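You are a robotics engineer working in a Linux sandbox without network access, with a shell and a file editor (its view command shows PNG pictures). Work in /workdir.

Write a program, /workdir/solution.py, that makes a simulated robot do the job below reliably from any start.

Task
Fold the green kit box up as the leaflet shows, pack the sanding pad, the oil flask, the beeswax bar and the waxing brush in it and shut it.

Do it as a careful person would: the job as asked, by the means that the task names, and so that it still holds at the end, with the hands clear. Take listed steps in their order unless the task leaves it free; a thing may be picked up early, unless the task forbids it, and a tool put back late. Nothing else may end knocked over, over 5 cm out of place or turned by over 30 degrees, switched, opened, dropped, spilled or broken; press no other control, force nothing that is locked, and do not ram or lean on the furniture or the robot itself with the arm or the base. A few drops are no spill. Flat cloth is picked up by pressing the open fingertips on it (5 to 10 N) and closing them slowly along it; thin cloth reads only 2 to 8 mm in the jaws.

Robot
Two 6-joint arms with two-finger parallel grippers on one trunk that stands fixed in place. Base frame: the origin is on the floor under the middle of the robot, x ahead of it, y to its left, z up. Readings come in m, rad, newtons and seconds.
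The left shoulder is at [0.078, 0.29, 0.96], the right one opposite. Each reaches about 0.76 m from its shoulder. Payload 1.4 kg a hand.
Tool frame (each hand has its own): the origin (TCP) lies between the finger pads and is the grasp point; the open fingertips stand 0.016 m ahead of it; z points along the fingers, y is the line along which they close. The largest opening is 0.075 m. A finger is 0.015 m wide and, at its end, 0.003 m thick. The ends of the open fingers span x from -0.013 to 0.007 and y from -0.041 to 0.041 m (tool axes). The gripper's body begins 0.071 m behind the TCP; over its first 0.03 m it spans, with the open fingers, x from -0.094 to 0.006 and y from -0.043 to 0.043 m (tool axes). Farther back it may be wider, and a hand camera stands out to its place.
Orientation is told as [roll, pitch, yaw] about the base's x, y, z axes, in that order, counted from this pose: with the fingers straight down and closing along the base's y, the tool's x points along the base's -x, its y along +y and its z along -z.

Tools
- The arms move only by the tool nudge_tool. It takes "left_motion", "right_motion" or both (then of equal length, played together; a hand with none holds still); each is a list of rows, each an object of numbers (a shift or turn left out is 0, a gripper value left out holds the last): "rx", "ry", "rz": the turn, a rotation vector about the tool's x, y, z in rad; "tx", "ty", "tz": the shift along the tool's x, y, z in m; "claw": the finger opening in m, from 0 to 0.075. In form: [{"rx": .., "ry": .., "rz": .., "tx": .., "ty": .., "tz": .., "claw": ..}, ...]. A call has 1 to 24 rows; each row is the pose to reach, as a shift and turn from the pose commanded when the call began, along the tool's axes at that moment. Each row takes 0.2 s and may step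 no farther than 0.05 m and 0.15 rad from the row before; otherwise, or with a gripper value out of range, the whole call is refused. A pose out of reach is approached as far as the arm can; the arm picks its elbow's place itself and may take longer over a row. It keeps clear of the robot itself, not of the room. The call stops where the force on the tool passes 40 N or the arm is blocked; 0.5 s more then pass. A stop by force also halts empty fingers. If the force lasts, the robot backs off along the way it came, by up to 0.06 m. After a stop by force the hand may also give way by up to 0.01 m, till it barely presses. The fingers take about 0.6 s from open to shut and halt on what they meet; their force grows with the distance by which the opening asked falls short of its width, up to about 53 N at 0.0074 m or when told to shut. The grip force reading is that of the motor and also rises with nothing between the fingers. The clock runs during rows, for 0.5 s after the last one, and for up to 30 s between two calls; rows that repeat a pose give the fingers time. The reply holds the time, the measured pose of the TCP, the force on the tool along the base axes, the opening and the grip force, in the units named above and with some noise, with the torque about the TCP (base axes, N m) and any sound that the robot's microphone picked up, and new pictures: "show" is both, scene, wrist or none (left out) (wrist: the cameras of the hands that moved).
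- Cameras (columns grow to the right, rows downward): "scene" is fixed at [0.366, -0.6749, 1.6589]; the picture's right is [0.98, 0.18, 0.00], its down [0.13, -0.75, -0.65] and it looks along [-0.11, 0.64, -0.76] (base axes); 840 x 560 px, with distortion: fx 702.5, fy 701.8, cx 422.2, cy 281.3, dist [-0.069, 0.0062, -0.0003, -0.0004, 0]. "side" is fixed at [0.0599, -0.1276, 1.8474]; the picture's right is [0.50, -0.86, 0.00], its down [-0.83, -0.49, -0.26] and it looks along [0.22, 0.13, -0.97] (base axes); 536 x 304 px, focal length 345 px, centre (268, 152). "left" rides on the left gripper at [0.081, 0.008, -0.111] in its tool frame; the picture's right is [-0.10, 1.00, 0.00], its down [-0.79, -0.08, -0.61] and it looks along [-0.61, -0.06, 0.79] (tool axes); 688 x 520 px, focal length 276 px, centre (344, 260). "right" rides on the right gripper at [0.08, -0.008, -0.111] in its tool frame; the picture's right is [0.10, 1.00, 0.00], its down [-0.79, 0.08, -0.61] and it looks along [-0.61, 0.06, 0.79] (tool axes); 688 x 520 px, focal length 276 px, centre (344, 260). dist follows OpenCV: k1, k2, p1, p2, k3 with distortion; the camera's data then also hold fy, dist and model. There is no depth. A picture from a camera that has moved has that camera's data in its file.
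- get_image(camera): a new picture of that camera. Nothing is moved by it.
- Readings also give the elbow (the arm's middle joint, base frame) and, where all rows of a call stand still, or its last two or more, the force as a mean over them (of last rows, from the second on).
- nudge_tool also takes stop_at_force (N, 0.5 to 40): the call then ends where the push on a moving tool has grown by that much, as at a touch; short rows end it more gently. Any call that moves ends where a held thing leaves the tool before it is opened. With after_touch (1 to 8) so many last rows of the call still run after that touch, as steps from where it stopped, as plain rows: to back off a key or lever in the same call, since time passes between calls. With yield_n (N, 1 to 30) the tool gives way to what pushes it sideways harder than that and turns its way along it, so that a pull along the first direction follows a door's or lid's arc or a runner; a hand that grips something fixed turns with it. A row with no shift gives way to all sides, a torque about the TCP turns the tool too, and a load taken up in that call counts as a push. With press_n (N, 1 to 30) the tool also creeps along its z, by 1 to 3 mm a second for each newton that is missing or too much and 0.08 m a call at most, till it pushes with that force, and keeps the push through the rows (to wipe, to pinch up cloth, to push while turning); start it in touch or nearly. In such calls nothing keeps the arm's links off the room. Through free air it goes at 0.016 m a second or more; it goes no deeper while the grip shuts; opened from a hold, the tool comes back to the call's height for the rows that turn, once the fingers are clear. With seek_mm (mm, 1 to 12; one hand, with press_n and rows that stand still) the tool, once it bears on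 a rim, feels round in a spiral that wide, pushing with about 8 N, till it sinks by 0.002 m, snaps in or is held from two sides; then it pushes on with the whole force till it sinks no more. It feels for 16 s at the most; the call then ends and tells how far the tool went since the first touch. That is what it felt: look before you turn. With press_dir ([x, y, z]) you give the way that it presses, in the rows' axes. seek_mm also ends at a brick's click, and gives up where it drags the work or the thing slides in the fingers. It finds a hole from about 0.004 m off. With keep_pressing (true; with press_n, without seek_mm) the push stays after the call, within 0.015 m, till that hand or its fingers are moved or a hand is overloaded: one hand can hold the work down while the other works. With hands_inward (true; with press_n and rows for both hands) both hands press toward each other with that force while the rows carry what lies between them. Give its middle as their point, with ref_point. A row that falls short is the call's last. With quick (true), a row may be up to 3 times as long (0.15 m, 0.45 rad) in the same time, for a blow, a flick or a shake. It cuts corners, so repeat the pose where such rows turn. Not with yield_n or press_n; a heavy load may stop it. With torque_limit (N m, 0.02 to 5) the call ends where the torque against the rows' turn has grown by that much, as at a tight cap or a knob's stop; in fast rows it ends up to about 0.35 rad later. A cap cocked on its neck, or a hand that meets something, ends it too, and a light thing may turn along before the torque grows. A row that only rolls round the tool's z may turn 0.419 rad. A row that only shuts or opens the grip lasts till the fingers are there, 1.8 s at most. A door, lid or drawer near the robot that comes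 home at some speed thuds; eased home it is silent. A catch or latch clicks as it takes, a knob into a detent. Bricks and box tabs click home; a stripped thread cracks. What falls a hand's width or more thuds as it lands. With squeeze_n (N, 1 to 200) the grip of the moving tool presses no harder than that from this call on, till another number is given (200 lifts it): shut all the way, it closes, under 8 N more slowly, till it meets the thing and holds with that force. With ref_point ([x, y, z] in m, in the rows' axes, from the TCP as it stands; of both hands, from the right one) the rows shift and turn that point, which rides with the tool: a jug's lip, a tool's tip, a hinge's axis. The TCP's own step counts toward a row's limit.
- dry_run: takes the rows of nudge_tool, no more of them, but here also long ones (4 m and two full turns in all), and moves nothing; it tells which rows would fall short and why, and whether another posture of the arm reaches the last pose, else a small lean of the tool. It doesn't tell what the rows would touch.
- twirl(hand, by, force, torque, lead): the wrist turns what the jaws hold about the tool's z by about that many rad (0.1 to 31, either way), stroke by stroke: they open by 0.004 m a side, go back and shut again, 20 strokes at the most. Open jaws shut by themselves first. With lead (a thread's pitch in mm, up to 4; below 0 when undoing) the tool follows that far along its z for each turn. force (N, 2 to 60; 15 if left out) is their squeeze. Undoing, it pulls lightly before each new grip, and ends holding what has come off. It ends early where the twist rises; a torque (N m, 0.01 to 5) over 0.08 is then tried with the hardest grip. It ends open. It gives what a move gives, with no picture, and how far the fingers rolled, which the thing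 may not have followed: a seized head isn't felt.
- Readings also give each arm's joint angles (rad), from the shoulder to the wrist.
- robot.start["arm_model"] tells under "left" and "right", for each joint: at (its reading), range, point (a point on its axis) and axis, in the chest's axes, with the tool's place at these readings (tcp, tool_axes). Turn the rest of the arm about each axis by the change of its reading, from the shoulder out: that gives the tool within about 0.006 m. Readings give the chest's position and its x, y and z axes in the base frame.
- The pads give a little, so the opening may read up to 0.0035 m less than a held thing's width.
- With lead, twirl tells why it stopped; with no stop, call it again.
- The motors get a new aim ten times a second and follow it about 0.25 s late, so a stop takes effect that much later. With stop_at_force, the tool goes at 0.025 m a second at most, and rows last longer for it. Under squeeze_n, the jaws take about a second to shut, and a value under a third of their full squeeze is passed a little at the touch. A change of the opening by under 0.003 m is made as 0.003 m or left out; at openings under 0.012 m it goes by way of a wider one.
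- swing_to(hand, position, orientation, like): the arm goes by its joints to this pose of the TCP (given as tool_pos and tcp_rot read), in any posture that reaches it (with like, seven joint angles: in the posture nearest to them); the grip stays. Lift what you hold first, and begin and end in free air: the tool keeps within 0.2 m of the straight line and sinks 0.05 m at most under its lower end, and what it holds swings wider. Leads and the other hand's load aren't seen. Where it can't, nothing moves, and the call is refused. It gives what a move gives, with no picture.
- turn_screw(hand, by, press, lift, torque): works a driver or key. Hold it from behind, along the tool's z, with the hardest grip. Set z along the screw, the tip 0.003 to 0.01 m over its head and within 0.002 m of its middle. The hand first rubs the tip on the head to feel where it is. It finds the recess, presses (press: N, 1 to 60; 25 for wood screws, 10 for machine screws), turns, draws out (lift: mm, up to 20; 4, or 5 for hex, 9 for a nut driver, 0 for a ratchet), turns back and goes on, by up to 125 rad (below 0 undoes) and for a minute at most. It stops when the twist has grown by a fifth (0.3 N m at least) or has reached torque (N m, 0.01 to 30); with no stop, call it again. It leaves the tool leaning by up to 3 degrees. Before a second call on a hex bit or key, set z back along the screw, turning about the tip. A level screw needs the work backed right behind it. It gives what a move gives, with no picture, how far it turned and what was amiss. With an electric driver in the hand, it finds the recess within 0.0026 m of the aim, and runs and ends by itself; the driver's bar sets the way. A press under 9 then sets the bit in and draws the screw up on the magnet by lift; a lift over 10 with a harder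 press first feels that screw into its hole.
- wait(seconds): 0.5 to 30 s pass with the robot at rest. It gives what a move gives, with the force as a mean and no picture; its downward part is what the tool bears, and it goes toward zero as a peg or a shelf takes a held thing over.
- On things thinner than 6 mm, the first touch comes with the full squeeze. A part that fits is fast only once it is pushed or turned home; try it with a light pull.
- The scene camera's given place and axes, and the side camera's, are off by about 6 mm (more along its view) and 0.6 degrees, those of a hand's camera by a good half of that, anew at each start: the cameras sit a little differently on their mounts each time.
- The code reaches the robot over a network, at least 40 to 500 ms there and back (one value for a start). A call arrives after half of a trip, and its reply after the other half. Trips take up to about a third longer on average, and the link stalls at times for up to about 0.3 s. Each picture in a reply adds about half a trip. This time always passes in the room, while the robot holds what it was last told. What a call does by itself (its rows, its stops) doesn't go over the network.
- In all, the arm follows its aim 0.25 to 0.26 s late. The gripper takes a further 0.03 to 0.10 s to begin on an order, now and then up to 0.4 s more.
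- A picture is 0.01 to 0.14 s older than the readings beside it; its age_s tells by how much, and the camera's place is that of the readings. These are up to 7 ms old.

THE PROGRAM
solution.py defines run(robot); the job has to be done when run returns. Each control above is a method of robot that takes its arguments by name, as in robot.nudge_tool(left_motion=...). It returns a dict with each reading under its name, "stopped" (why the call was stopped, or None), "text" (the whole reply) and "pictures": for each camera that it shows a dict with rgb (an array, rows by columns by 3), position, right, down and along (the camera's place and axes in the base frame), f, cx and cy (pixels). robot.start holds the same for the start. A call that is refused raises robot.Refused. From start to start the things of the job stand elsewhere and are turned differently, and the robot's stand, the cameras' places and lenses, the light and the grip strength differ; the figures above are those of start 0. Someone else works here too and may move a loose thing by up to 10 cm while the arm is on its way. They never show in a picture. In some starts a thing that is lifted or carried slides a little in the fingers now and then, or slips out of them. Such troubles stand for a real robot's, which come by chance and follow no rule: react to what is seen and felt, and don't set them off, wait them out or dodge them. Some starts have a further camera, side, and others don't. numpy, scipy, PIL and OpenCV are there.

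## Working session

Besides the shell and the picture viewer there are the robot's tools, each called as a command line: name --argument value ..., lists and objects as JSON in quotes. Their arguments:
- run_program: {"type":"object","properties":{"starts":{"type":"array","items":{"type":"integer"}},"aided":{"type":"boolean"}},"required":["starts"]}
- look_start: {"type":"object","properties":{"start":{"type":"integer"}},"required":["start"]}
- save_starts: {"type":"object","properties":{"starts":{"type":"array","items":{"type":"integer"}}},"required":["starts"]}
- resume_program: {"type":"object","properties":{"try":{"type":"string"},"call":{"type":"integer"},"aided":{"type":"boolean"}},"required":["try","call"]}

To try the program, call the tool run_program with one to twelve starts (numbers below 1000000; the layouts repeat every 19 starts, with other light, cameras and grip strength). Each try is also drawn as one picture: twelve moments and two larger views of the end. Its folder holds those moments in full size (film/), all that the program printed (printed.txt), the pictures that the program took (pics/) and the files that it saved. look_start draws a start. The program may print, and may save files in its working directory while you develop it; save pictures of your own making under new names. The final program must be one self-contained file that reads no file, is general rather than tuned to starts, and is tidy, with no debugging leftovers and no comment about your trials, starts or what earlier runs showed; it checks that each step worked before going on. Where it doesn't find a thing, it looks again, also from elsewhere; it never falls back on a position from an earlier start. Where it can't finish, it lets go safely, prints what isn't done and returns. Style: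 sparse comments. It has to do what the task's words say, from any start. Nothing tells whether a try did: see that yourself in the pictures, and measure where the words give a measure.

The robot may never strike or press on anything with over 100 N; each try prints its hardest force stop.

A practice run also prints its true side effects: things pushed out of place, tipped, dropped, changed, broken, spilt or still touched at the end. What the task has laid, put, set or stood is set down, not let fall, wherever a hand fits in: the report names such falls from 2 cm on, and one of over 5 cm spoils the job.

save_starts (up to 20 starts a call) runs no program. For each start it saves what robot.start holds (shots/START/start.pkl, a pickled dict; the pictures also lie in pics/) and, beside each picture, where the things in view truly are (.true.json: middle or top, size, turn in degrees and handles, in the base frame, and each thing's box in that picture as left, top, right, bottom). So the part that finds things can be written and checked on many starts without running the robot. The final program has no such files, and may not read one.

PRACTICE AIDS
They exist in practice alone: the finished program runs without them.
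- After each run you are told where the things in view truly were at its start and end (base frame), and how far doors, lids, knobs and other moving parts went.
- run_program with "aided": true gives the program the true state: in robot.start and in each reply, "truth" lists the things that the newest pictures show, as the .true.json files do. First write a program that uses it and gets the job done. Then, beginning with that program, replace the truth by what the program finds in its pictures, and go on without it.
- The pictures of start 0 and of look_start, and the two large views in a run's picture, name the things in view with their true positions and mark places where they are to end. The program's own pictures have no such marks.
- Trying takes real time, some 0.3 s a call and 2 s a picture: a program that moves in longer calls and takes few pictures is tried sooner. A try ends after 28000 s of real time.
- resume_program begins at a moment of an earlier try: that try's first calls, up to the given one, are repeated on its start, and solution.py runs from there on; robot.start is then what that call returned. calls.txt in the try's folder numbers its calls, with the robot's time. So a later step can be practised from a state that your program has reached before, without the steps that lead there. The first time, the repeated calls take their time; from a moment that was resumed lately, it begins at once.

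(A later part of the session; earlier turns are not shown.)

```bash
cd /workdir && cat src/rig.py
```

```text
# ---------------------------------------------------------------- moving
HOPELESS = 60


class Trouble(Exception):
    pass


class Setback(Trouble):
    pass


class Step:
    """A pose of the hand, with its opening, the force that it pushes with, and the box as it then stands.

    Where the work can give way in one direction only, that is its normal, and load is the force expected along it.
    The fingers may touch the work for the exempt length from their tips; the rest should keep some more room if spare is given.
    """

    def __init__(self, T, claw=None, push=np.zeros(3), point=(0, 0, TIP_Z), box=None, normal=None, load=0.0, exempt=0.05, spare=0.0):
        self.T, self.claw, self.push, self.point, self.box = T, claw, push, point, box
        self.normal, self.load, self.exempt, self.spare = normal, load, exempt, spare


def tip_of(T):
    return apply(T, (0, 0, TIP_Z))


def stand_gap(spheres):
    return gaps_to_block(spheres[:-5], np.eye(4), (-0.3, -0.5, 0), (0.15, 0.5, 0.89)).min() - 0.026


def pierces(box, A, B, width):
    """Whether a fingertip goes through the card on the straight way between two poses."""
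    tips = [(0.002, side * width / 2, TIP_Z) for side in (1, -1)]
    return any(first_hit(box, apply(A, tip), apply(B, [tip]), -1)[0] < 1 for tip in tips)


def other(hand):
    return HANDS[hand == 'left']


class Rig:
    def __init__(self, robot):
        self.robot, self.reply = robot, robot.start
        self.arms = {hand: Arm(hand, robot.start) for hand in HANDS}
        self.sight = Sight(self.arms, robot.start['pictures'])
        self.leaflet = frame(p=(2, 0, 0))
        self.span = self.carrying = self.wanted = None
        self.items = {}
        self.clicks = 0
        self.holder = self.holding = self.held = None
        self.worker, self.tries = 'right', 0
        self.dice = np.random.default_rng(0)

    def note(self, reply):
        self.reply = reply
        for arm in self.arms.values():
            arm.read(reply)
        self.clicks += reply['text'].count('click')

    @property
    def box(self):
        return self.sight.box

    def pictures(self, *cameras):
        out = []
        for name in cameras:
            if name in HANDS or name in self.sight.mounts:
                data = self.robot.get_image(camera=name)['pictures'][name]
                if name in HANDS:
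                    self.arms[name].q = ik(name, cam_pose(data) @ inv(self.arms[name].mount))[0]
                out.append(self.sight.prepare(name, data))
                if name in HANDS and name != self.holder:
                    self.sight.drift(name)
                    self.sight.see_fingers(out[-1])
        return out

    def look(self, *cameras):
        """Brings the estimate up to date; False if the box isn't seen where it should be."""
        return max(self.sight.fit(picture) for picture in self.pictures(*cameras)) > 0.6

    def send(self, paths, rest=0, again=3, may_stop=False, **options):
        """Plays the steps of one or both hands; after a harmless stop it takes them up again. False if it may stop, and did."""
        if not all(self.arms[hand].reaches(step.T) for hand, path in paths.items() for step in path):
            raise Setback('a pose is out of reach')
        rows, origins, first = [], [], {hand: self.arms[hand].cmd for hand in paths}
        last = first
        for i in range(max(map(len, paths.values())) + rest):
            steps = {hand: path[min(i, len(path) - 1)] for hand, path in paths.items()}
            goal = {hand: self.arms[hand].command(step) for hand, step in steps.items()}
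            parts = max(len(line(last[hand], goal[hand], 0.048, 0.145)) for hand in paths)
            rows += [{hand: (between(last[hand], goal[hand], (j + 1) / parts), steps[hand].claw) for hand in paths} for j in range(parts)]
            last, origins = goal, origins + [i] * parts
        for k in range(0, len(rows), 24):
            motions = {hand + '_motion': self.arms[hand].rows([row[hand] for row in rows[k:k + 24]]) for hand in paths}
            try:
                reply = self.robot.nudge_tool(**motions, **options)
            except self.robot.Refused as why:
                for arm in self.arms.values():
                    arm.resync(self.reply)
                raise Setback(why)
            self.note(reply)
            if reply['stopped']:
                for arm in self.arms.values():
                    arm.resync(reply)
                stop = re.search(r'row (\d+) \((\w+) hand\): (the held thing left)?', reply['stopped'])
                harmless = again and stop and (stop[3] and not self.carrying or stop[2] == self.holder and again > 2)
                if not (harmless or may_stop):
                    self.holder = None
                    raise Setback(reply['stopped'])
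                if self.holder and self.holder not in paths:
                    self.send({self.holder: [self.holding]}, again=2)
                if not harmless:
                    return False
                done = origins[min(k + int(stop[1]), len(rows)) - 1]
                return self.send({hand: path[done:] or path[-1:] for hand, path in paths.items()}, max(rest, 1), again - 1, may_stop, **options)
            short = re.search(r'(\w+) hand out of reach.*?row (\d+).*?short by ([\d.]+) m and ([\d.]+) rad', reply['text'])
            if short:
                end, by = k + int(short[2]) - 1, float(short[3]) + 0.2 * float(short[4])
                for hand in paths:
                    A, B = rows[end - 1][hand][0] if end else first[hand], rows[end][hand][0]
                    whole = np.linalg.norm(B[:3, 3] - A[:3, 3]) + 0.2 * np.linalg.norm(logm(A[:3, :3].T @ B[:3, :3]))
                    self.arms[hand].cmd = between(B, A, min(1.0, by / (whole + 1e-9)) * (hand == short[1]))
                if by > 0.03 or not again or short[1] == self.holder:
                    raise Setback(f'the {short[1]} hand fell short of a pose')
                self.reset(short[1])
                left = {hand: path[origins[end] + 1:] for hand, path in paths.items() if path[origins[end] + 1:]}
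                return not left or self.send(left, rest, again - 1, may_stop, **options)
        for hand in paths:
            if np.linalg.norm(tip_of(self.arms[hand].pose) - tip_of(self.arms[hand].goal)) > 0.04:
                raise Setback(f'the {hand} hand did not go where it was told')
        return True

    def reset(self, hand):
        """Gives the arm's aim anew, as a pose in the room."""
        position, turned = self.reply[hand + '_tool_pos'], self.reply[hand + '_tcp_rot']
        try:
            reply = self.robot.swing_to(hand=hand, position=list(position), orientation=list(turned), like=list(self.reply[hand + '_joint angles']))
        except self.robot.Refused:
            return
        for name in HANDS if reply['stopped'] else [hand]:
            self.arms[name].resync(reply if reply['stopped'] else self.reply)
        self.note(reply)

    def withdraw(self, hand, by=0.04, claw=None):
        """Draws the hand up and back."""
        T = self.arms[hand].goal
        way = unit(EZ - T[:3, 2])
        self.send({hand: [Step(self.raised(hand, shifted(T, d * way), 0), claw) for d in np.arange(1, 4) * by / 3]})

    def rise(self, hand):
        """Lets go and lifts the hand straight up."""
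        arm, self.carrying = self.arms[hand], None
        with suppress(Setback):
            self.send({hand: [Step(arm.goal, max(0.03, arm.width + 0.012))]}, rest=2, squeeze_n=200)
            self.ease(hand, [Step(self.raised(hand, arm.goal, height)) for height in (0.02, 0.04, 0.06, 0.08)], rows=2)
        self.reset(hand)

    def clear(self):
        """Takes both hands away from the work, whatever they were at."""
        order = sorted(HANDS, key=lambda hand: hand == self.holder)
        self.holder, self.carrying, self.wanted, self.sight.tipped = None, None, None, False
        for hand in order:
            arm = self.arms[hand]
            arm.bias, arm.fade, arm.aim = np.zeros(6), np.zeros(6), arm.q
            with suppress(Setback):
                self.send({hand: [Step(arm.goal, arm.width + 0.012 if arm.width > 0.002 else None)]}, rest=2, squeeze_n=200)
                self.withdraw(hand, 0.06)
        for hand in order:
            for _ in range(3):
                with suppress(Setback):
                    self.reset(hand)
                    self.travel(hand, home_pose(hand))
                    break

    def move(self, hand, T, claw=None, step=0.03, **options):
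        self.send({hand: [Step(P, claw) for P in line(self.arms[hand].goal, T, step)]}, **options)

    def follow(self, hand, steps, limit=14.0, gain=0.7, patience=0):
        """Goes step by step against a load, making up for what the soft joints fall short. With patience, a step that lags is repeated harder."""
        arm = self.arms[hand]
        free, extra = arm.bias, 0.0
        for step in steps:
            aim = apply(step.T, step.point)
            way = unit(aim - apply(arm.goal, step.point) + 1e-9) if step.normal is None else step.normal
            for left in range(patience, -1, -1):
                if step.normal is not None:
                    force = np.clip(0.7 * step.load + extra, 0, limit)
                    arm.bias = free + arm.yielding(arm.q, force * way, step.point)
                self.send({hand: [step]})
                self.trace(hand, step)
                behind, give = (aim - apply(arm.pose, step.point)) @ way, arm.yielding(arm.q, way, step.point)
                more = gain * behind / (give ** 2 @ STIFFNESS)
                again = left and behind > 0.004
                boost = max(0.0, 0.8 - more) if again else 0.0
                if step.normal is None:
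                    arm.bias = arm.bias + boost * give
                    again = arm.make_up(gain, limit) and again
                else:
                    extra, again = force - 0.7 * step.load + more + boost, again and force < limit
                if not again:
                    break

    def trace(self, hand, step):
        pass

    def ease(self, hand, steps, rows=5, **options):
        """Goes through the steps while giving up what follow has made up."""
        arm = self.arms[hand]
        arm.fade = arm.bias / rows
        self.send({hand: steps}, max(0, rows - len(steps)), **options)
        arm.bias, arm.fade = np.zeros(6), np.zeros(6)

    # ------------------------------------------------------------ choosing how to hold the hand
    def spheres(self, hand):
        """Where the arm is, and where it is told to be."""
        arm = self.arms[hand]
        return arm_spheres(hand, arm.pose, arm.width, arm.q), arm_spheres(hand, arm.cmd, arm.width, ik(hand, arm.cmd)[0])

    def step_spheres(self, hand, step, q):
        arm = self.arms[hand]
        width = arm.width if step.claw is None else step.claw
        real, force = arm_spheres(hand, step.T, width, q), step.push + (0 if step.normal is None else step.load * step.normal)
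        if not force.any():
            return real, real, 0.0
        offsets = arm.yielding(q, force, step.point)
        overload = arm.overload(q, offsets)
        aim = q + offsets / max(1.0, overload)
        beyond = np.maximum(np.maximum(Q_LOW - aim, aim - Q_HIGH), 0).max()
        return real, arm_spheres(hand, fk(hand, aim), width, aim), (max(0, overload - 0.8) / 0.25) ** 2 + (beyond / 0.05) ** 2

    def swept(self, hand, steps):
        real, told, _ = zip(*(self.step_spheres(hand, step, self.arms[hand].joints_for(step.T)[0]) for step in steps))
        return np.vstack(real), np.vstack(told)

    def reach_cost(self, hand, T):
        q, short = self.arms[hand].joints_for(T)
        over = np.maximum(np.maximum(Q_LOW - q, q - Q_HIGH) + rad(12), 0) / rad(6)
        return (over ** 4).sum() + (max(0, short + 0.04) / 0.018) ** 4, q

    def room_cost(self, hand, step, q, rival, free=False):
        """How near the arm comes to the furniture, the work, the other arm and its own strength; free: the fingertips count too."""
        S, told, strain = self.step_spheres(hand, step, q)
        box = step.box or self.box
        want = np.clip(0.2 * SETBACK - 0.006, 0.015 if free else -1, 0.025)
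        near = (SETBACK > step.exempt) | free
        gaps = {'table': (S[:, 2] - S[:, 3] - TABLE - want)[near],
                'leaflet': gaps_to_block(S, self.leaflet, (0, -0.2, 0), (0.05, 0.23, 0.31)) - np.maximum(want, 0.004),
                'stand': 2 * min(stand_gap(S), stand_gap(told) - 0.004),
                'box': (box.gaps(S) - want * 0.7 - step.spare)[near],
                'items': self.item_gaps(S) - np.maximum(want * 0.7, 0.002) - step.spare / 2}
        if rival:
            gaps['arm'] = min(gaps_between(S, rival[0]).min() - 0.016, gaps_between(told, rival[1]).min() - 0.026)
        if free and self.carrying and self.carrying[0] == hand:
            load = np.c_[apply(step.T, self.carrying[1]), np.full(len(self.carrying[1]), 0.015)]
            gaps['load'] = np.minimum(box.gaps(load), self.item_gaps(load)) - step.spare
        self.tight = {name: np.min(gap) for name, gap in gaps.items()}
        return strain + sum((max(0, -gap) / 0.006) ** 3 for gap in self.tight.values())

    def item_gaps(self, spheres):
        return np.min([np.ones(len(spheres))] + [gaps_to_block(spheres, F, ITEMS[name].low, ITEMS[name].high)
                                                 for name, F in self.items.items() if name != self.wanted], 0)

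    def cost(self, hand, steps, rival, ceiling=np.inf, free=False):
        reach = [self.reach_cost(hand, step.T) for step in steps]
        worst = max(c for c, _ in reach) + sum(np.abs(a[1] - b[1]).max() > 2.5 for a, b in zip(reach, reach[1:])) * 100
        room = 0.0
        for step, (_, q) in zip(steps, reach):
            if worst + room >= ceiling:
                break
            room = max(room, self.room_cost(hand, step, q, rival, free))
        return worst + room

    def choose(self, hand, options, steps_of, rival=None, ceiling=HOPELESS, free=False):
        """Of (dislike, option) pairs, the option whose steps are best in reach and clear, and its cost."""
        best, pick = ceiling, None
        for dislike, option in sorted(options, key=lambda pair: pair[0]):
            if dislike >= best:
                break
            cost = dislike + self.cost(hand, steps_of(option), rival, best - dislike, free)
            if cost < best:
                best, pick = cost, option
        return pick, best

    # ------------------------------------------------------------ through free air
    def joint_path(self, hand, poses):
        arm = self.arms[hand]
        qs = [arm.joints_for(T)[0] for T in poses]
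        out = []
        for a, b in zip(qs, qs[1:]):
            count = int(np.abs(b - a).max() / 0.055) + 1
            out += [arm.true_pose(a + (b - a) * (i + 1) / count, np.zeros(6)) for i in range(count)]
        return out

    def raised(self, hand, T, height):
        """The pose lifted till the fingertips are that high over the table, drawn in as far as the reach needs."""
        T = shifted(T, EZ * max(0, TABLE + height - apply(T, (0, 0, TIP_Z))[2]))
        inward = unit((BASES[hand] - T[:3, 3]) * [1, 1, 0])
        for _ in range(12):
            q, short = self.arms[hand].joints_for(T)
            if short < -0.01:
                break
            T = shifted(T, 0.01 * inward)
        return self.arms[hand].true_pose(np.clip(q, Q_LOW + 0.04, Q_HIGH - 0.04), np.zeros(6))

    def route(self, hand, T, claw):
        """The clearest of some ways to the pose: out from where the hand is, over, and in."""
        arm, rival = self.arms[hand], self.spheres(other(hand))
        here, best, opening = arm.goal, (np.inf, None), arm.width if claw is None else claw
        ways = [(height * 8 + 0.7 * by_home + 6 * (out + into), height, by_home, out, into)
                for height, by_home, out, into in product((0.08, 0.11, 0.145, 0.18, 0.23, 0.28), (0, 1, 2), (0, 0.05), (0, 0.05))]
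        for dislike, height, by_home, out, into in sorted(ways):
            if dislike >= best[0] or best[0] < 3:
                break
            start, end = here @ frame(p=-out * EZ), T @ frame(p=-into * EZ)
            top, over = self.raised(hand, start, height), self.raised(hand, end, height)
            via = [self.raised(hand, home_pose(hand), height)] * (by_home == 2) + [self.raised(hand, between(top, over, 0.5) @ frame(p=-0.1 * EZ), height)] * (by_home == 1)
            legs = [self.joint_path(hand, poses) for poses in ([here] + line(here, start, 0.015) + line(start, top, 0.015), [top] + via + [over],
                                                               [over] + line(over, end, 0.015) + line(end, T, 0.015))]
            legs = [[Step(P, claw if i else None) for P in leg] for i, leg in enumerate(legs)]
            dislike += 15 * any(pierces(self.box, A, B, width) for A, B, width in ((here, start, arm.width), (start, top, arm.width), (over, end, opening), (end, T, opening)))
            cost = dislike
            for step in legs[1] + legs[0] + legs[2]:
                away = min(np.linalg.norm(tip_of(step.T) - tip_of(P)) for P in (here, T))
                step.spare = np.interp(away, (0.045, 0.1), (0, 0.016))
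                room = self.room_cost(hand, step, arm.joints_for(step.T)[0], rival, away > 0.045) * (1 if away > 0.045 else 0.3)
                cost = max(cost, dislike + room + 1000 * (not arm.reaches(step.T)))
                if cost >= best[0]:
                    break
            else:
                best = cost, legs
        return best

    def park(self, hand):
        if np.linalg.norm(self.arms[hand].goal - home_pose(hand)) > 0.05:
            self.travel(hand, home_pose(hand))

    def travel(self, hand, T, claw=None):
        self.travel_cost, legs = self.route(hand, T, claw)
        steps = [Step(self.arms[hand].goal)]
        for leg, gap in zip(legs, (0.018, 0.03, 0.015)):
            for step in leg:
                if len(line(steps[-1].T, step.T, gap, 3.3 * gap)) > 1:
                    steps.append(step)
            steps.append(leg[-1])
        self.send({hand: steps[1:] + [Step(T, claw)]})


def home_pose(hand):
    return frame(DOWN, (0.32, 0.41 if hand == 'left' else -0.38, TABLE + 0.19))
```

```bash
cd /workdir && cat src/job.py src/place.py src/box.py src/p1.py src/p2.py
```

```text
# ---------------------------------------------------------------- the job
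ON_BASE = [('base', spot) for spot in ((0, -0.03), (0, 0.03), (0, -0.05), (0, 0.05), (0, 0), (0.04, 0), (-0.04, 0))]
ON_LID = [('lid', spot) for spot in ((0.02, 0), (0, 0), (0.02, 0.03), (0.02, -0.03), (0.05, 0), (-0.015, 0))]
ON_RIM = [('wall top', (0.0035, along)) for along in (0, 0.04, -0.04, 0.07, -0.07)]
ON_FLAT = [('lid', (0.09, 0)), ('lid', (0.04, 0))] + ON_BASE
WING_PLACES = (0, 0.015, -0.015)
FLAP_PLACES = (0, 0.025, -0.025, 0.048, -0.048)


def any_angle(name, top=130, least=-12):
    return [{name: angle} for angle in range(least, top, 3)]


def total(rig, names):
    return sum(rig.box.angles[name] for name in names)


def persist(rig, what, done, action, check, tries=6):
    """Repeats an action till the check shows that it has worked."""
    for rig.tries in range(tries):
        if done():
            return
        try:
            action()
        except Setback as why:
            say('SETBACK', why)
            rig.clear()
        check()
    if not done():
        raise Trouble(f'could not {what}')


def lift_panel(rig, name, places, holds):
    persist(rig, 'lift the ' + name, lambda: rig.box.angles[name] > (14 if rig.tries < 2 else 9), lambda: peel(rig, [name], places, holds),
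            lambda: inspect(rig, [any_angle(name, 60)]), 8)


def fold_panel(rig, name, top, enough, places, holds):
    def action():
        if rig.box.angles[name] < 9:
            peel(rig, [name], places, holds)
        else:
            fold_over(rig, name, top + 3 * rig.tries, places, holds)

    def check():
        inspect(rig, [any_angle(name)] + [any_angle(ear, 12, -39) for ear in ears_of(name)])
    lift_panel(rig, name, places, holds)
    persist(rig, 'fold the ' + name, lambda: rig.box.angles[name] > enough - 2 * max(0, rig.tries - 1), action, check)


def far_first(rig, part):
    return sorted((f'left {part}', f'right {part}'), key=lambda name: -rig.box.frames[name][0, 3])


def get_ready(rig):
    pictures = [rig.sight.prepare(name, data) for name, data in rig.robot.start['pictures'].items()]
    if find_box(rig, pictures) < 0.6:
        seek_box(rig)
    rig.leaflet = find_leaflet(rig, pictures)
    for hand in HANDS:
        rig.travel(hand, home_pose(hand))
    rig.look('scene', 'side')
    for hand in HANDS:
        calibrate(rig, hand)
        if hand == 'right':
            find_items(rig, ITEMS)
        rig.travel(hand, home_pose(hand))
    ys = np.r_[rim(rig.box)[:, 1], [F[1, 3] for F in rig.items.values()]]
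    rig.span = ys.min(), ys.max()


def lift_inner_wall(rig):
    persist(rig, 'lift the inner wall', lambda: total(rig, FRONT) > (13 if rig.tries < 2 else 9), lambda: peel(rig, FRONT[1:], [0, 0.012, -0.012], ON_BASE),
            lambda: inspect(rig, [[{'wall top': angle / 3, 'inner wall': angle * 2 / 3} for angle in range(-6, 70, 3)]]), 8)


def fold_side(rig, name):
    fold_panel(rig, name, 153, 80, (0, 0.03, -0.03, 0.055, -0.055), ON_BASE)


def fold_sides(rig):
    names = far_first(rig, 'side')[::1 if rig.box.pose[0, 3] < 0.42 else -1]
    for name in names:
        fold_side(rig, name)
        square_up(rig)
    for name in names:
        fold_side(rig, name)


def fold_ears(rig, end):
    for name in far_first(rig, end + ' ear')[::-1]:
        persist(rig, 'fold the ' + name, lambda: rig.box.angles[name] > 76, lambda: fold_ear(rig, name, ON_FLAT), lambda: inspect(rig, [any_angle(name, least=-39)]), 4)


def fold_front(rig):
    shapes = [dict(zip(FRONT, angles)) for angles in product(range(0, 91, 10), (8, 25, 45), range(15, 100, 12))] + [{name: LOCKED[name] for name in FRONT}]

    def check():
        if rig.clicks < 2:
            inspect(rig, [shapes] + [any_angle(name, 140, 45) for name in ('left front ear', 'right front ear', *SIDES)])
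    lift_inner_wall(rig)
    persist(rig, 'fold the front wall', lambda: total(rig, FRONT) > 262, lambda: roll_front(rig, ON_BASE), check, 5)


def fold_back(rig):
    def check():
        inspect(rig, [any_angle('back wall', 60), any_angle('flap', 60)])
    for name in far_first(rig, 'wing'):
        lift_panel(rig, name, WING_PLACES, ON_BASE)
    lift_panel(rig, 'flap', FLAP_PLACES, ON_BASE)
    persist(rig, 'raise the back wall', lambda: rig.box.angles['back wall'] > 9, lambda: raise_back(rig, ON_BASE), check)
    persist(rig, 'lay the lid back', lambda: rig.box.angles['back wall'] < 21.5 + 2 * rig.tries, lambda: lay_back(rig, ON_BASE), check)


def fold_lid(rig):
    for name in far_first(rig, 'wing'):
        fold_panel(rig, name, 168, 84, WING_PLACES, ON_LID)
    rig.mark('wings')
    fold_panel(rig, 'flap', 100, 42, FLAP_PLACES, ON_LID)
    let_go(rig)
    for hand in HANDS:
        rig.travel(hand, home_pose(hand))
    inspect(rig, [any_angle('back wall', 60)])


def free_back_wall(rig):
    """Back ears that have been brushed outward would jam the back wall."""
    for name in ('left back ear', 'right back ear'):
        def check():
            inspect(rig, [any_angle(name, 110, 50)])
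        check()
        persist(rig, 'turn the ' + name + ' in', lambda: rig.box.angles[name] > 79 - 2 * rig.tries, lambda: fold_ear(rig, name, ON_RIM, 102), check, 3)


def shut_box(rig):
    def action():
        if total(rig, ('back wall', 'lid')) > 158 and rig.tries % 3:
            return press_lid(rig)
        if rig.box.angles['back wall'] < 35:
            tries = rig.tries
            with suppress(Trouble):
                free_back_wall(rig)
            rig.tries = tries
        shut_lid(rig, ON_RIM)
    persist(rig, 'shut the lid', lambda: total(rig, ('back wall', 'lid')) > 178, action, lambda: see_lid(rig))


def place_tray(rig):
    make_room(rig)
    square_up(rig)


JOB = (('finding the things', get_ready), ('lifting the inner wall', lift_inner_wall), ('the sides', fold_sides), ('the front ears', partial(fold_ears, end='front')),
       ('the front wall', fold_front), ('laying the box straight', place_tray), ('the back ears', partial(fold_ears, end='back')), ('the back wall', fold_back),
       ('the wings and the flap', fold_lid), ('packing', pack), ('shutting the lid', shut_box))


def attempt(rig, stage, tries=3):
    for left in reversed(range(tries)):
        try:
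            return stage(rig)
        except Setback as why:
            say('SETBACK in stage', why)
            if not left:
                raise
            rig.clear()


def run(robot):
    rig = Rig(robot)
    for done, (_, stage) in enumerate(JOB):
        try:
            attempt(rig, stage)
        except Exception as why:
            print(f'Stopped: {why}. Not done: ' + ', '.join(what for what, _ in JOB[done:]) + '.')
            return rig.clear()


# ---------------------------------------------------------------- laying the blank straight
def rim(box, names=NAMES):
    """Points along the cut edges, as spheres just over the table."""
    pts = np.vstack([apply(box.frames[name], EDGE_AT[EDGE_PANEL == NAMES.index(name)]) for name in names])
    return np.c_[pts[:, :2], np.full(len(pts), TABLE + 0.009), np.zeros(len(pts))]


def slid(start, goal, share):
    middle = frame(p=(0, -0.06, 0))
    return between(start @ middle, goal @ middle, share) @ inv(middle)


def best_place(rig):
    """How awkward the best pose of the box is for the arms, of those clear of the things around, and that pose; None if it lies well enough."""
    start, own = rig.box.pose, rig.box.moved(np.eye(4))
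    edge, wall = rig.leaflet[0, 3] - DEPTH, rig.leaflet[0, 3]
    facing, tray = np.sign(start[0, 0]), rig.box.angles['front wall'] > 45
    ends = ((['flap'], 0.05), (['left wing', 'right wing'], 0.025)) if tray else ((['inner wall'], 0.04),)
    parts = [(rim(own, names)[::3], room) for names, room in ends]
    whole = rim(own)[::2]
    near, far, least, behind, ahead = (0.375, 0.40, 0.125, 0.115, 0.18) if tray else (0.395, 0.42, 0.06, 0.085, 0.145)

    def at(pose, spheres):
        return np.c_[apply(pose, spheres[:, :3])[:, :2], spheres[:, 2:]]

    def awkward(pose):
        x, y = pose[0, 3], pose[1, 3] * facing
        return ((deg(np.arcsin(pose[1, 0])) / 5) ** 2 + (max(0, near - x, x - far) / 0.016) ** 2 + (max(0, y - 0.15) / 0.04) ** 2 + max(0, least - y) / 0.012
                + (max(0, edge + behind - x) / 0.008) ** 2 + (max(0, x + ahead - wall) / 0.008) ** 2)

    def clearances(spheres):
        return np.array([gaps_to_block(spheres, F, ITEMS[name].low, ITEMS[name].high).min() for name, F in rig.items.items() if name != rig.wanted])

    def crowded(pose):
        cost = sum(4 * (max(0, 1 - rig.item_gaps(at(pose, pts)).min() / room)) ** 2 for pts, room in parts)
        count = int(np.linalg.norm(at(pose, whole) - at(start, whole), axis=1).max() / 0.012) + 1
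        path = np.vstack([at(slid(start, pose, t), whole) for t in np.arange(1, count + 1) / count])
        beyond = max(0, path[:, 1].max() - rig.span[1], path[:, 0].max() - max(wall - 0.01, at(start, whole)[:, 0].max()))
        bumps = np.maximum(0, np.minimum(0.008, clearances(at(start, whole))) - clearances(path))
        return cost + (beyond / 0.01) ** 2 + ((bumps / 0.004) ** 2).sum()

    poses = [frame(turn(EZ, 90 - 90 * facing + yaw), (x, start[1, 3] + dy, TABLE))
             for yaw, x, dy in product((0, 4, -4, 8, -8, 13, -13), np.arange(0.34, 0.47, 0.0125), np.arange(-0.105, 0.11, 0.015))]
    best, pick = awkward(start) + crowded(start) - 2.5, None
    for dislike, pose in sorted(((awkward(pose) + 5 * np.linalg.norm(pose[:3, 3] - start[:3, 3]), pose) for pose in poses), key=lambda pair: pair[0]):
        if dislike >= best:
            break
        best, pick = min((best, pick), (dislike + crowded(pose), pose), key=lambda pair: pair[0])
    return best, pick


def slide(rig, goal):
    """Takes a standing wall between the jaws and draws the box over the table by it."""
    def held(option, share, claw=0.0, lift=0.0):
        name, along, lean, flip = option
        now = rig.box.moved(slid(rig.box.pose, goal, share))
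        F = now.frames[name]
        R = tool(F[:3, :3] @ turn(EZ, lean) @ -EX, y=flip * F[:3, 2])
        return Step(shifted(at_point(R, apply(F, (0.028, along, 0.0035 * (name == 'front wall'))), (0.002, 0, TIP_Z)), lift * EZ), claw, box=now)

    walls = [name for name in ('front wall', *SIDES) if rig.box.angles[name] > 65]
    options = [((along / 0.04) ** 2 + (lean / 22) ** 2 + rig.tries * rig.dice.random(), (name, along, lean, flip))
               for name, along, lean, flip in product(walls, (0, 0.035, -0.035), (0, 15, -15, 28, -28), (1, -1))]
    plans = {hand: rig.choose(hand, options, lambda o: [held(o, share, 0.032, lift) for share in (0, 1) for lift in (0, 0.03)],
                              rig.swept(other(hand), [Step(home_pose(other(hand)))])) for hand in HANDS}
    hand = rig.worker = min(HANDS, key=lambda hand: plans[hand][1])
    option = plans[hand][0]
    if option is None:
        raise Setback('no way to shift the box')
    rig.planned(hand, 'slide it', option, plans[hand][1], lambda o: [held(o, t) for t in (0, 1)])
    rig.park(other(hand))
    approach(rig, hand, lambda: held(option, 0, lift=0.04).T, 0.032)
    rig.follow(hand, [held(option, 0, 0.032, lift) for lift in (0.015, 0)], limit=2)
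    rig.send({hand: [held(option, 0, claw) for claw in (0.022, 0.014, 0.007, 0)]}, rest=1, squeeze_n=200)
    count = len(line(held(option, 0).T, held(option, 1).T, 0.008, 0.03))
    rig.send({hand: [held(option, share, lift=0.004) for share in np.linspace(0, 1, count + 1)]})
    rig.follow(hand, [held(option, 1)], limit=2)
    rig.trace(hand, held(option, 1))
    rig.ease(hand, [held(option, 1, 0.032, lift) for lift in (0, 0, 0, 0.012, 0.03, 0.055)], rows=6)
    rig.sight.x[Sight.BOX:Sight.BOX + 3] = goal[0, 3], goal[1, 3], np.arctan2(goal[1, 0], goal[0, 0])


def square_up(rig):
    for rig.tries in range(2):
        _, goal = best_place(rig)
        if goal is None:
            return
        say('GOAL', goal[:2, 3] * 1000, deg(np.arctan2(goal[1, 0], goal[0, 0])).round(), rig.status())
        let_go(rig)
        try:
            slide(rig, goal)
        except Setback as why:
            say('SETBACK', why)
            rig.clear()
        rig.sight.loosen(0.01)
        if not rig.look('scene', rig.worker):
            seek_box(rig)
        if rig.box.angles['front wall'] < 65:
            inspect(rig, [any_angle(name, 100, 50) for name in SIDES if rig.box.angles[name] > 50])


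# ---------------------------------------------------------------- the box
# Flat, in mm: the base's middle is the origin, the front wall lies toward +y and the lid toward -y.
TABLE = 0.74
CARD = 0.003


def panel_table():
    """For each panel: its parent, a point of its crease, the way it runs from there, and its outline."""
    def rect(x0, x1, y0, y1):
        return [(x0, y0), (x1, y0), (x1, y1), (x0, y1)]
    wing = [(87.1, -134), (96, -136), (105.5, -142.3), (114.5, -152.8), (123.3, -166.5), (131.8, -183), (131.8, -242.4), (87.1, -259.5)]
    ear = [(95, 70.8), (142.6, 70.8), (142.6, 112), (132.7, 131), (95, 131)]
    table = {
        'base': (None, (0, 0), (1, 0), rect(-91.5, 91.5, -74.1, 74.1)),
        'front wall': ('base', (0, 74.1), (0, 1), rect(-92.8, 92.8, 74.1, 127)),
        'wall top': ('front wall', (0, 127), (0, 1), rect(-88.8, 88.8, 127, 134)),
        'inner wall': ('wall top', (0, 134), (0, 1), [(-88.6, 134), (88.6, 134), (85.3, 186), (-85.3, 186)]),
        'back wall': ('base', (0, -74.1), (0, -1), rect(-91.8, 91.8, -127.1, -74.1)),
        'lid': ('back wall', (0, -127.1), (0, -1), rect(-87.3, 87.3, -264.9, -127.1)),
        'flap': ('lid', (0, -264.9), (0, -1), [(-82, -264.9), (82, -264.9), (71.5, -309.4), (-71.5, -309.4)])}
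    for s, name in ((1, 'left'), (-1, 'right')):
        table[name + ' side'] = ('base', (91.5 * s, 0), (s, 0), rect(91.5 * s, 144.6 * s, -72.2, 72.2))
        table[name + ' wing'] = ('lid', (87.1 * s, -212), (s, 0), [(x * s, y) for x, y in wing])
        for t, end in ((1, 'front'), (-1, 'back')):
            table[f'{name} {end} ear'] = (name + ' side', (118.8 * s, 70.8 * t), (0, t), [(x * s, y * t) for x, y in ear])
    return table


class Panel:
    """Its own frame lies in the crease, x running out along the card and z out of its inner face."""

    def __init__(self, parent, pivot, out, outline):
        self.parent = parent
        self.flat = frame(np.c_[[*out, 0], [-out[1], out[0], 0], EZ], np.r_[pivot, 1.5] / 1000)
        self.outline = apply(inv(self.flat), np.c_[outline, np.full(len(outline), 1.5)] / 1000)
        self.low, self.high = self.outline.min(0) - EZ * CARD / 2, self.outline.max(0) + EZ * CARD / 2
        self.length, self.width = self.high[0], self.high[1] - self.low[1]


PANELS = {name: Panel(*entry) for name, entry in panel_table().items()}
LINKS = {name: inv(PANELS[p.parent].flat) @ p.flat if p.parent else p.flat for name, p in PANELS.items()}


def bend(angle):
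    c, s = np.cos(rad(angle)), np.sin(rad(angle))
    return frame([[c, 0, -s], [0, 1, 0], [s, 0, c]])


def kept_angle(angle):
    """What a crease keeps of a fold."""
    return max(0.0, 0.56 * (angle - 12), 0.65 * angle - 14.4)


class Box:
    def __init__(self, pose, angles=None):
        self.pose, self.angles = pose, dict(angles or dict.fromkeys(PANELS, 0.0))
        self.frames = {}
        for name, panel in PANELS.items():
            self.frames[name] = self.frames.get(panel.parent, pose) @ LINKS[name] @ bend(self.angles[name])

    def folded(self, angles):
        return Box(self.pose, {**self.angles, **angles})

    def moved(self, pose):
        return Box(pose, self.angles)

    def crease(self, name):
        return self.frames[PANELS[name].parent] @ LINKS[name]

    def gaps(self, spheres, names=PANELS):
        out = np.full(len(spheres), 1.0)
        for name in names:
            F, panel = self.frames[name], PANELS[name]
            p = (spheres[:, :3] - F[:3, 3]) @ F[:3, :3]
            out = np.minimum(out, np.linalg.norm(p - np.clip(p, panel.low, panel.high), axis=1))
        return out - spheres[:, 3]


STAGES=list(zip('cal peeled sides frontears tray square2 backears back folded packed shut'.split(),[lambda g: g.blind or get_ready(g)]+[f for _,f in JOB[1:]]))
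def stages(g,first,last):
    names=[n for n,_ in STAGES]
    for n,f in STAGES[names.index(first):names.index(last)+1]:
        attempt(g,f); g.mark(n)
def play(g): stages(g,'cal','shut')
def play(g): stages(g,'cal','shut')
```

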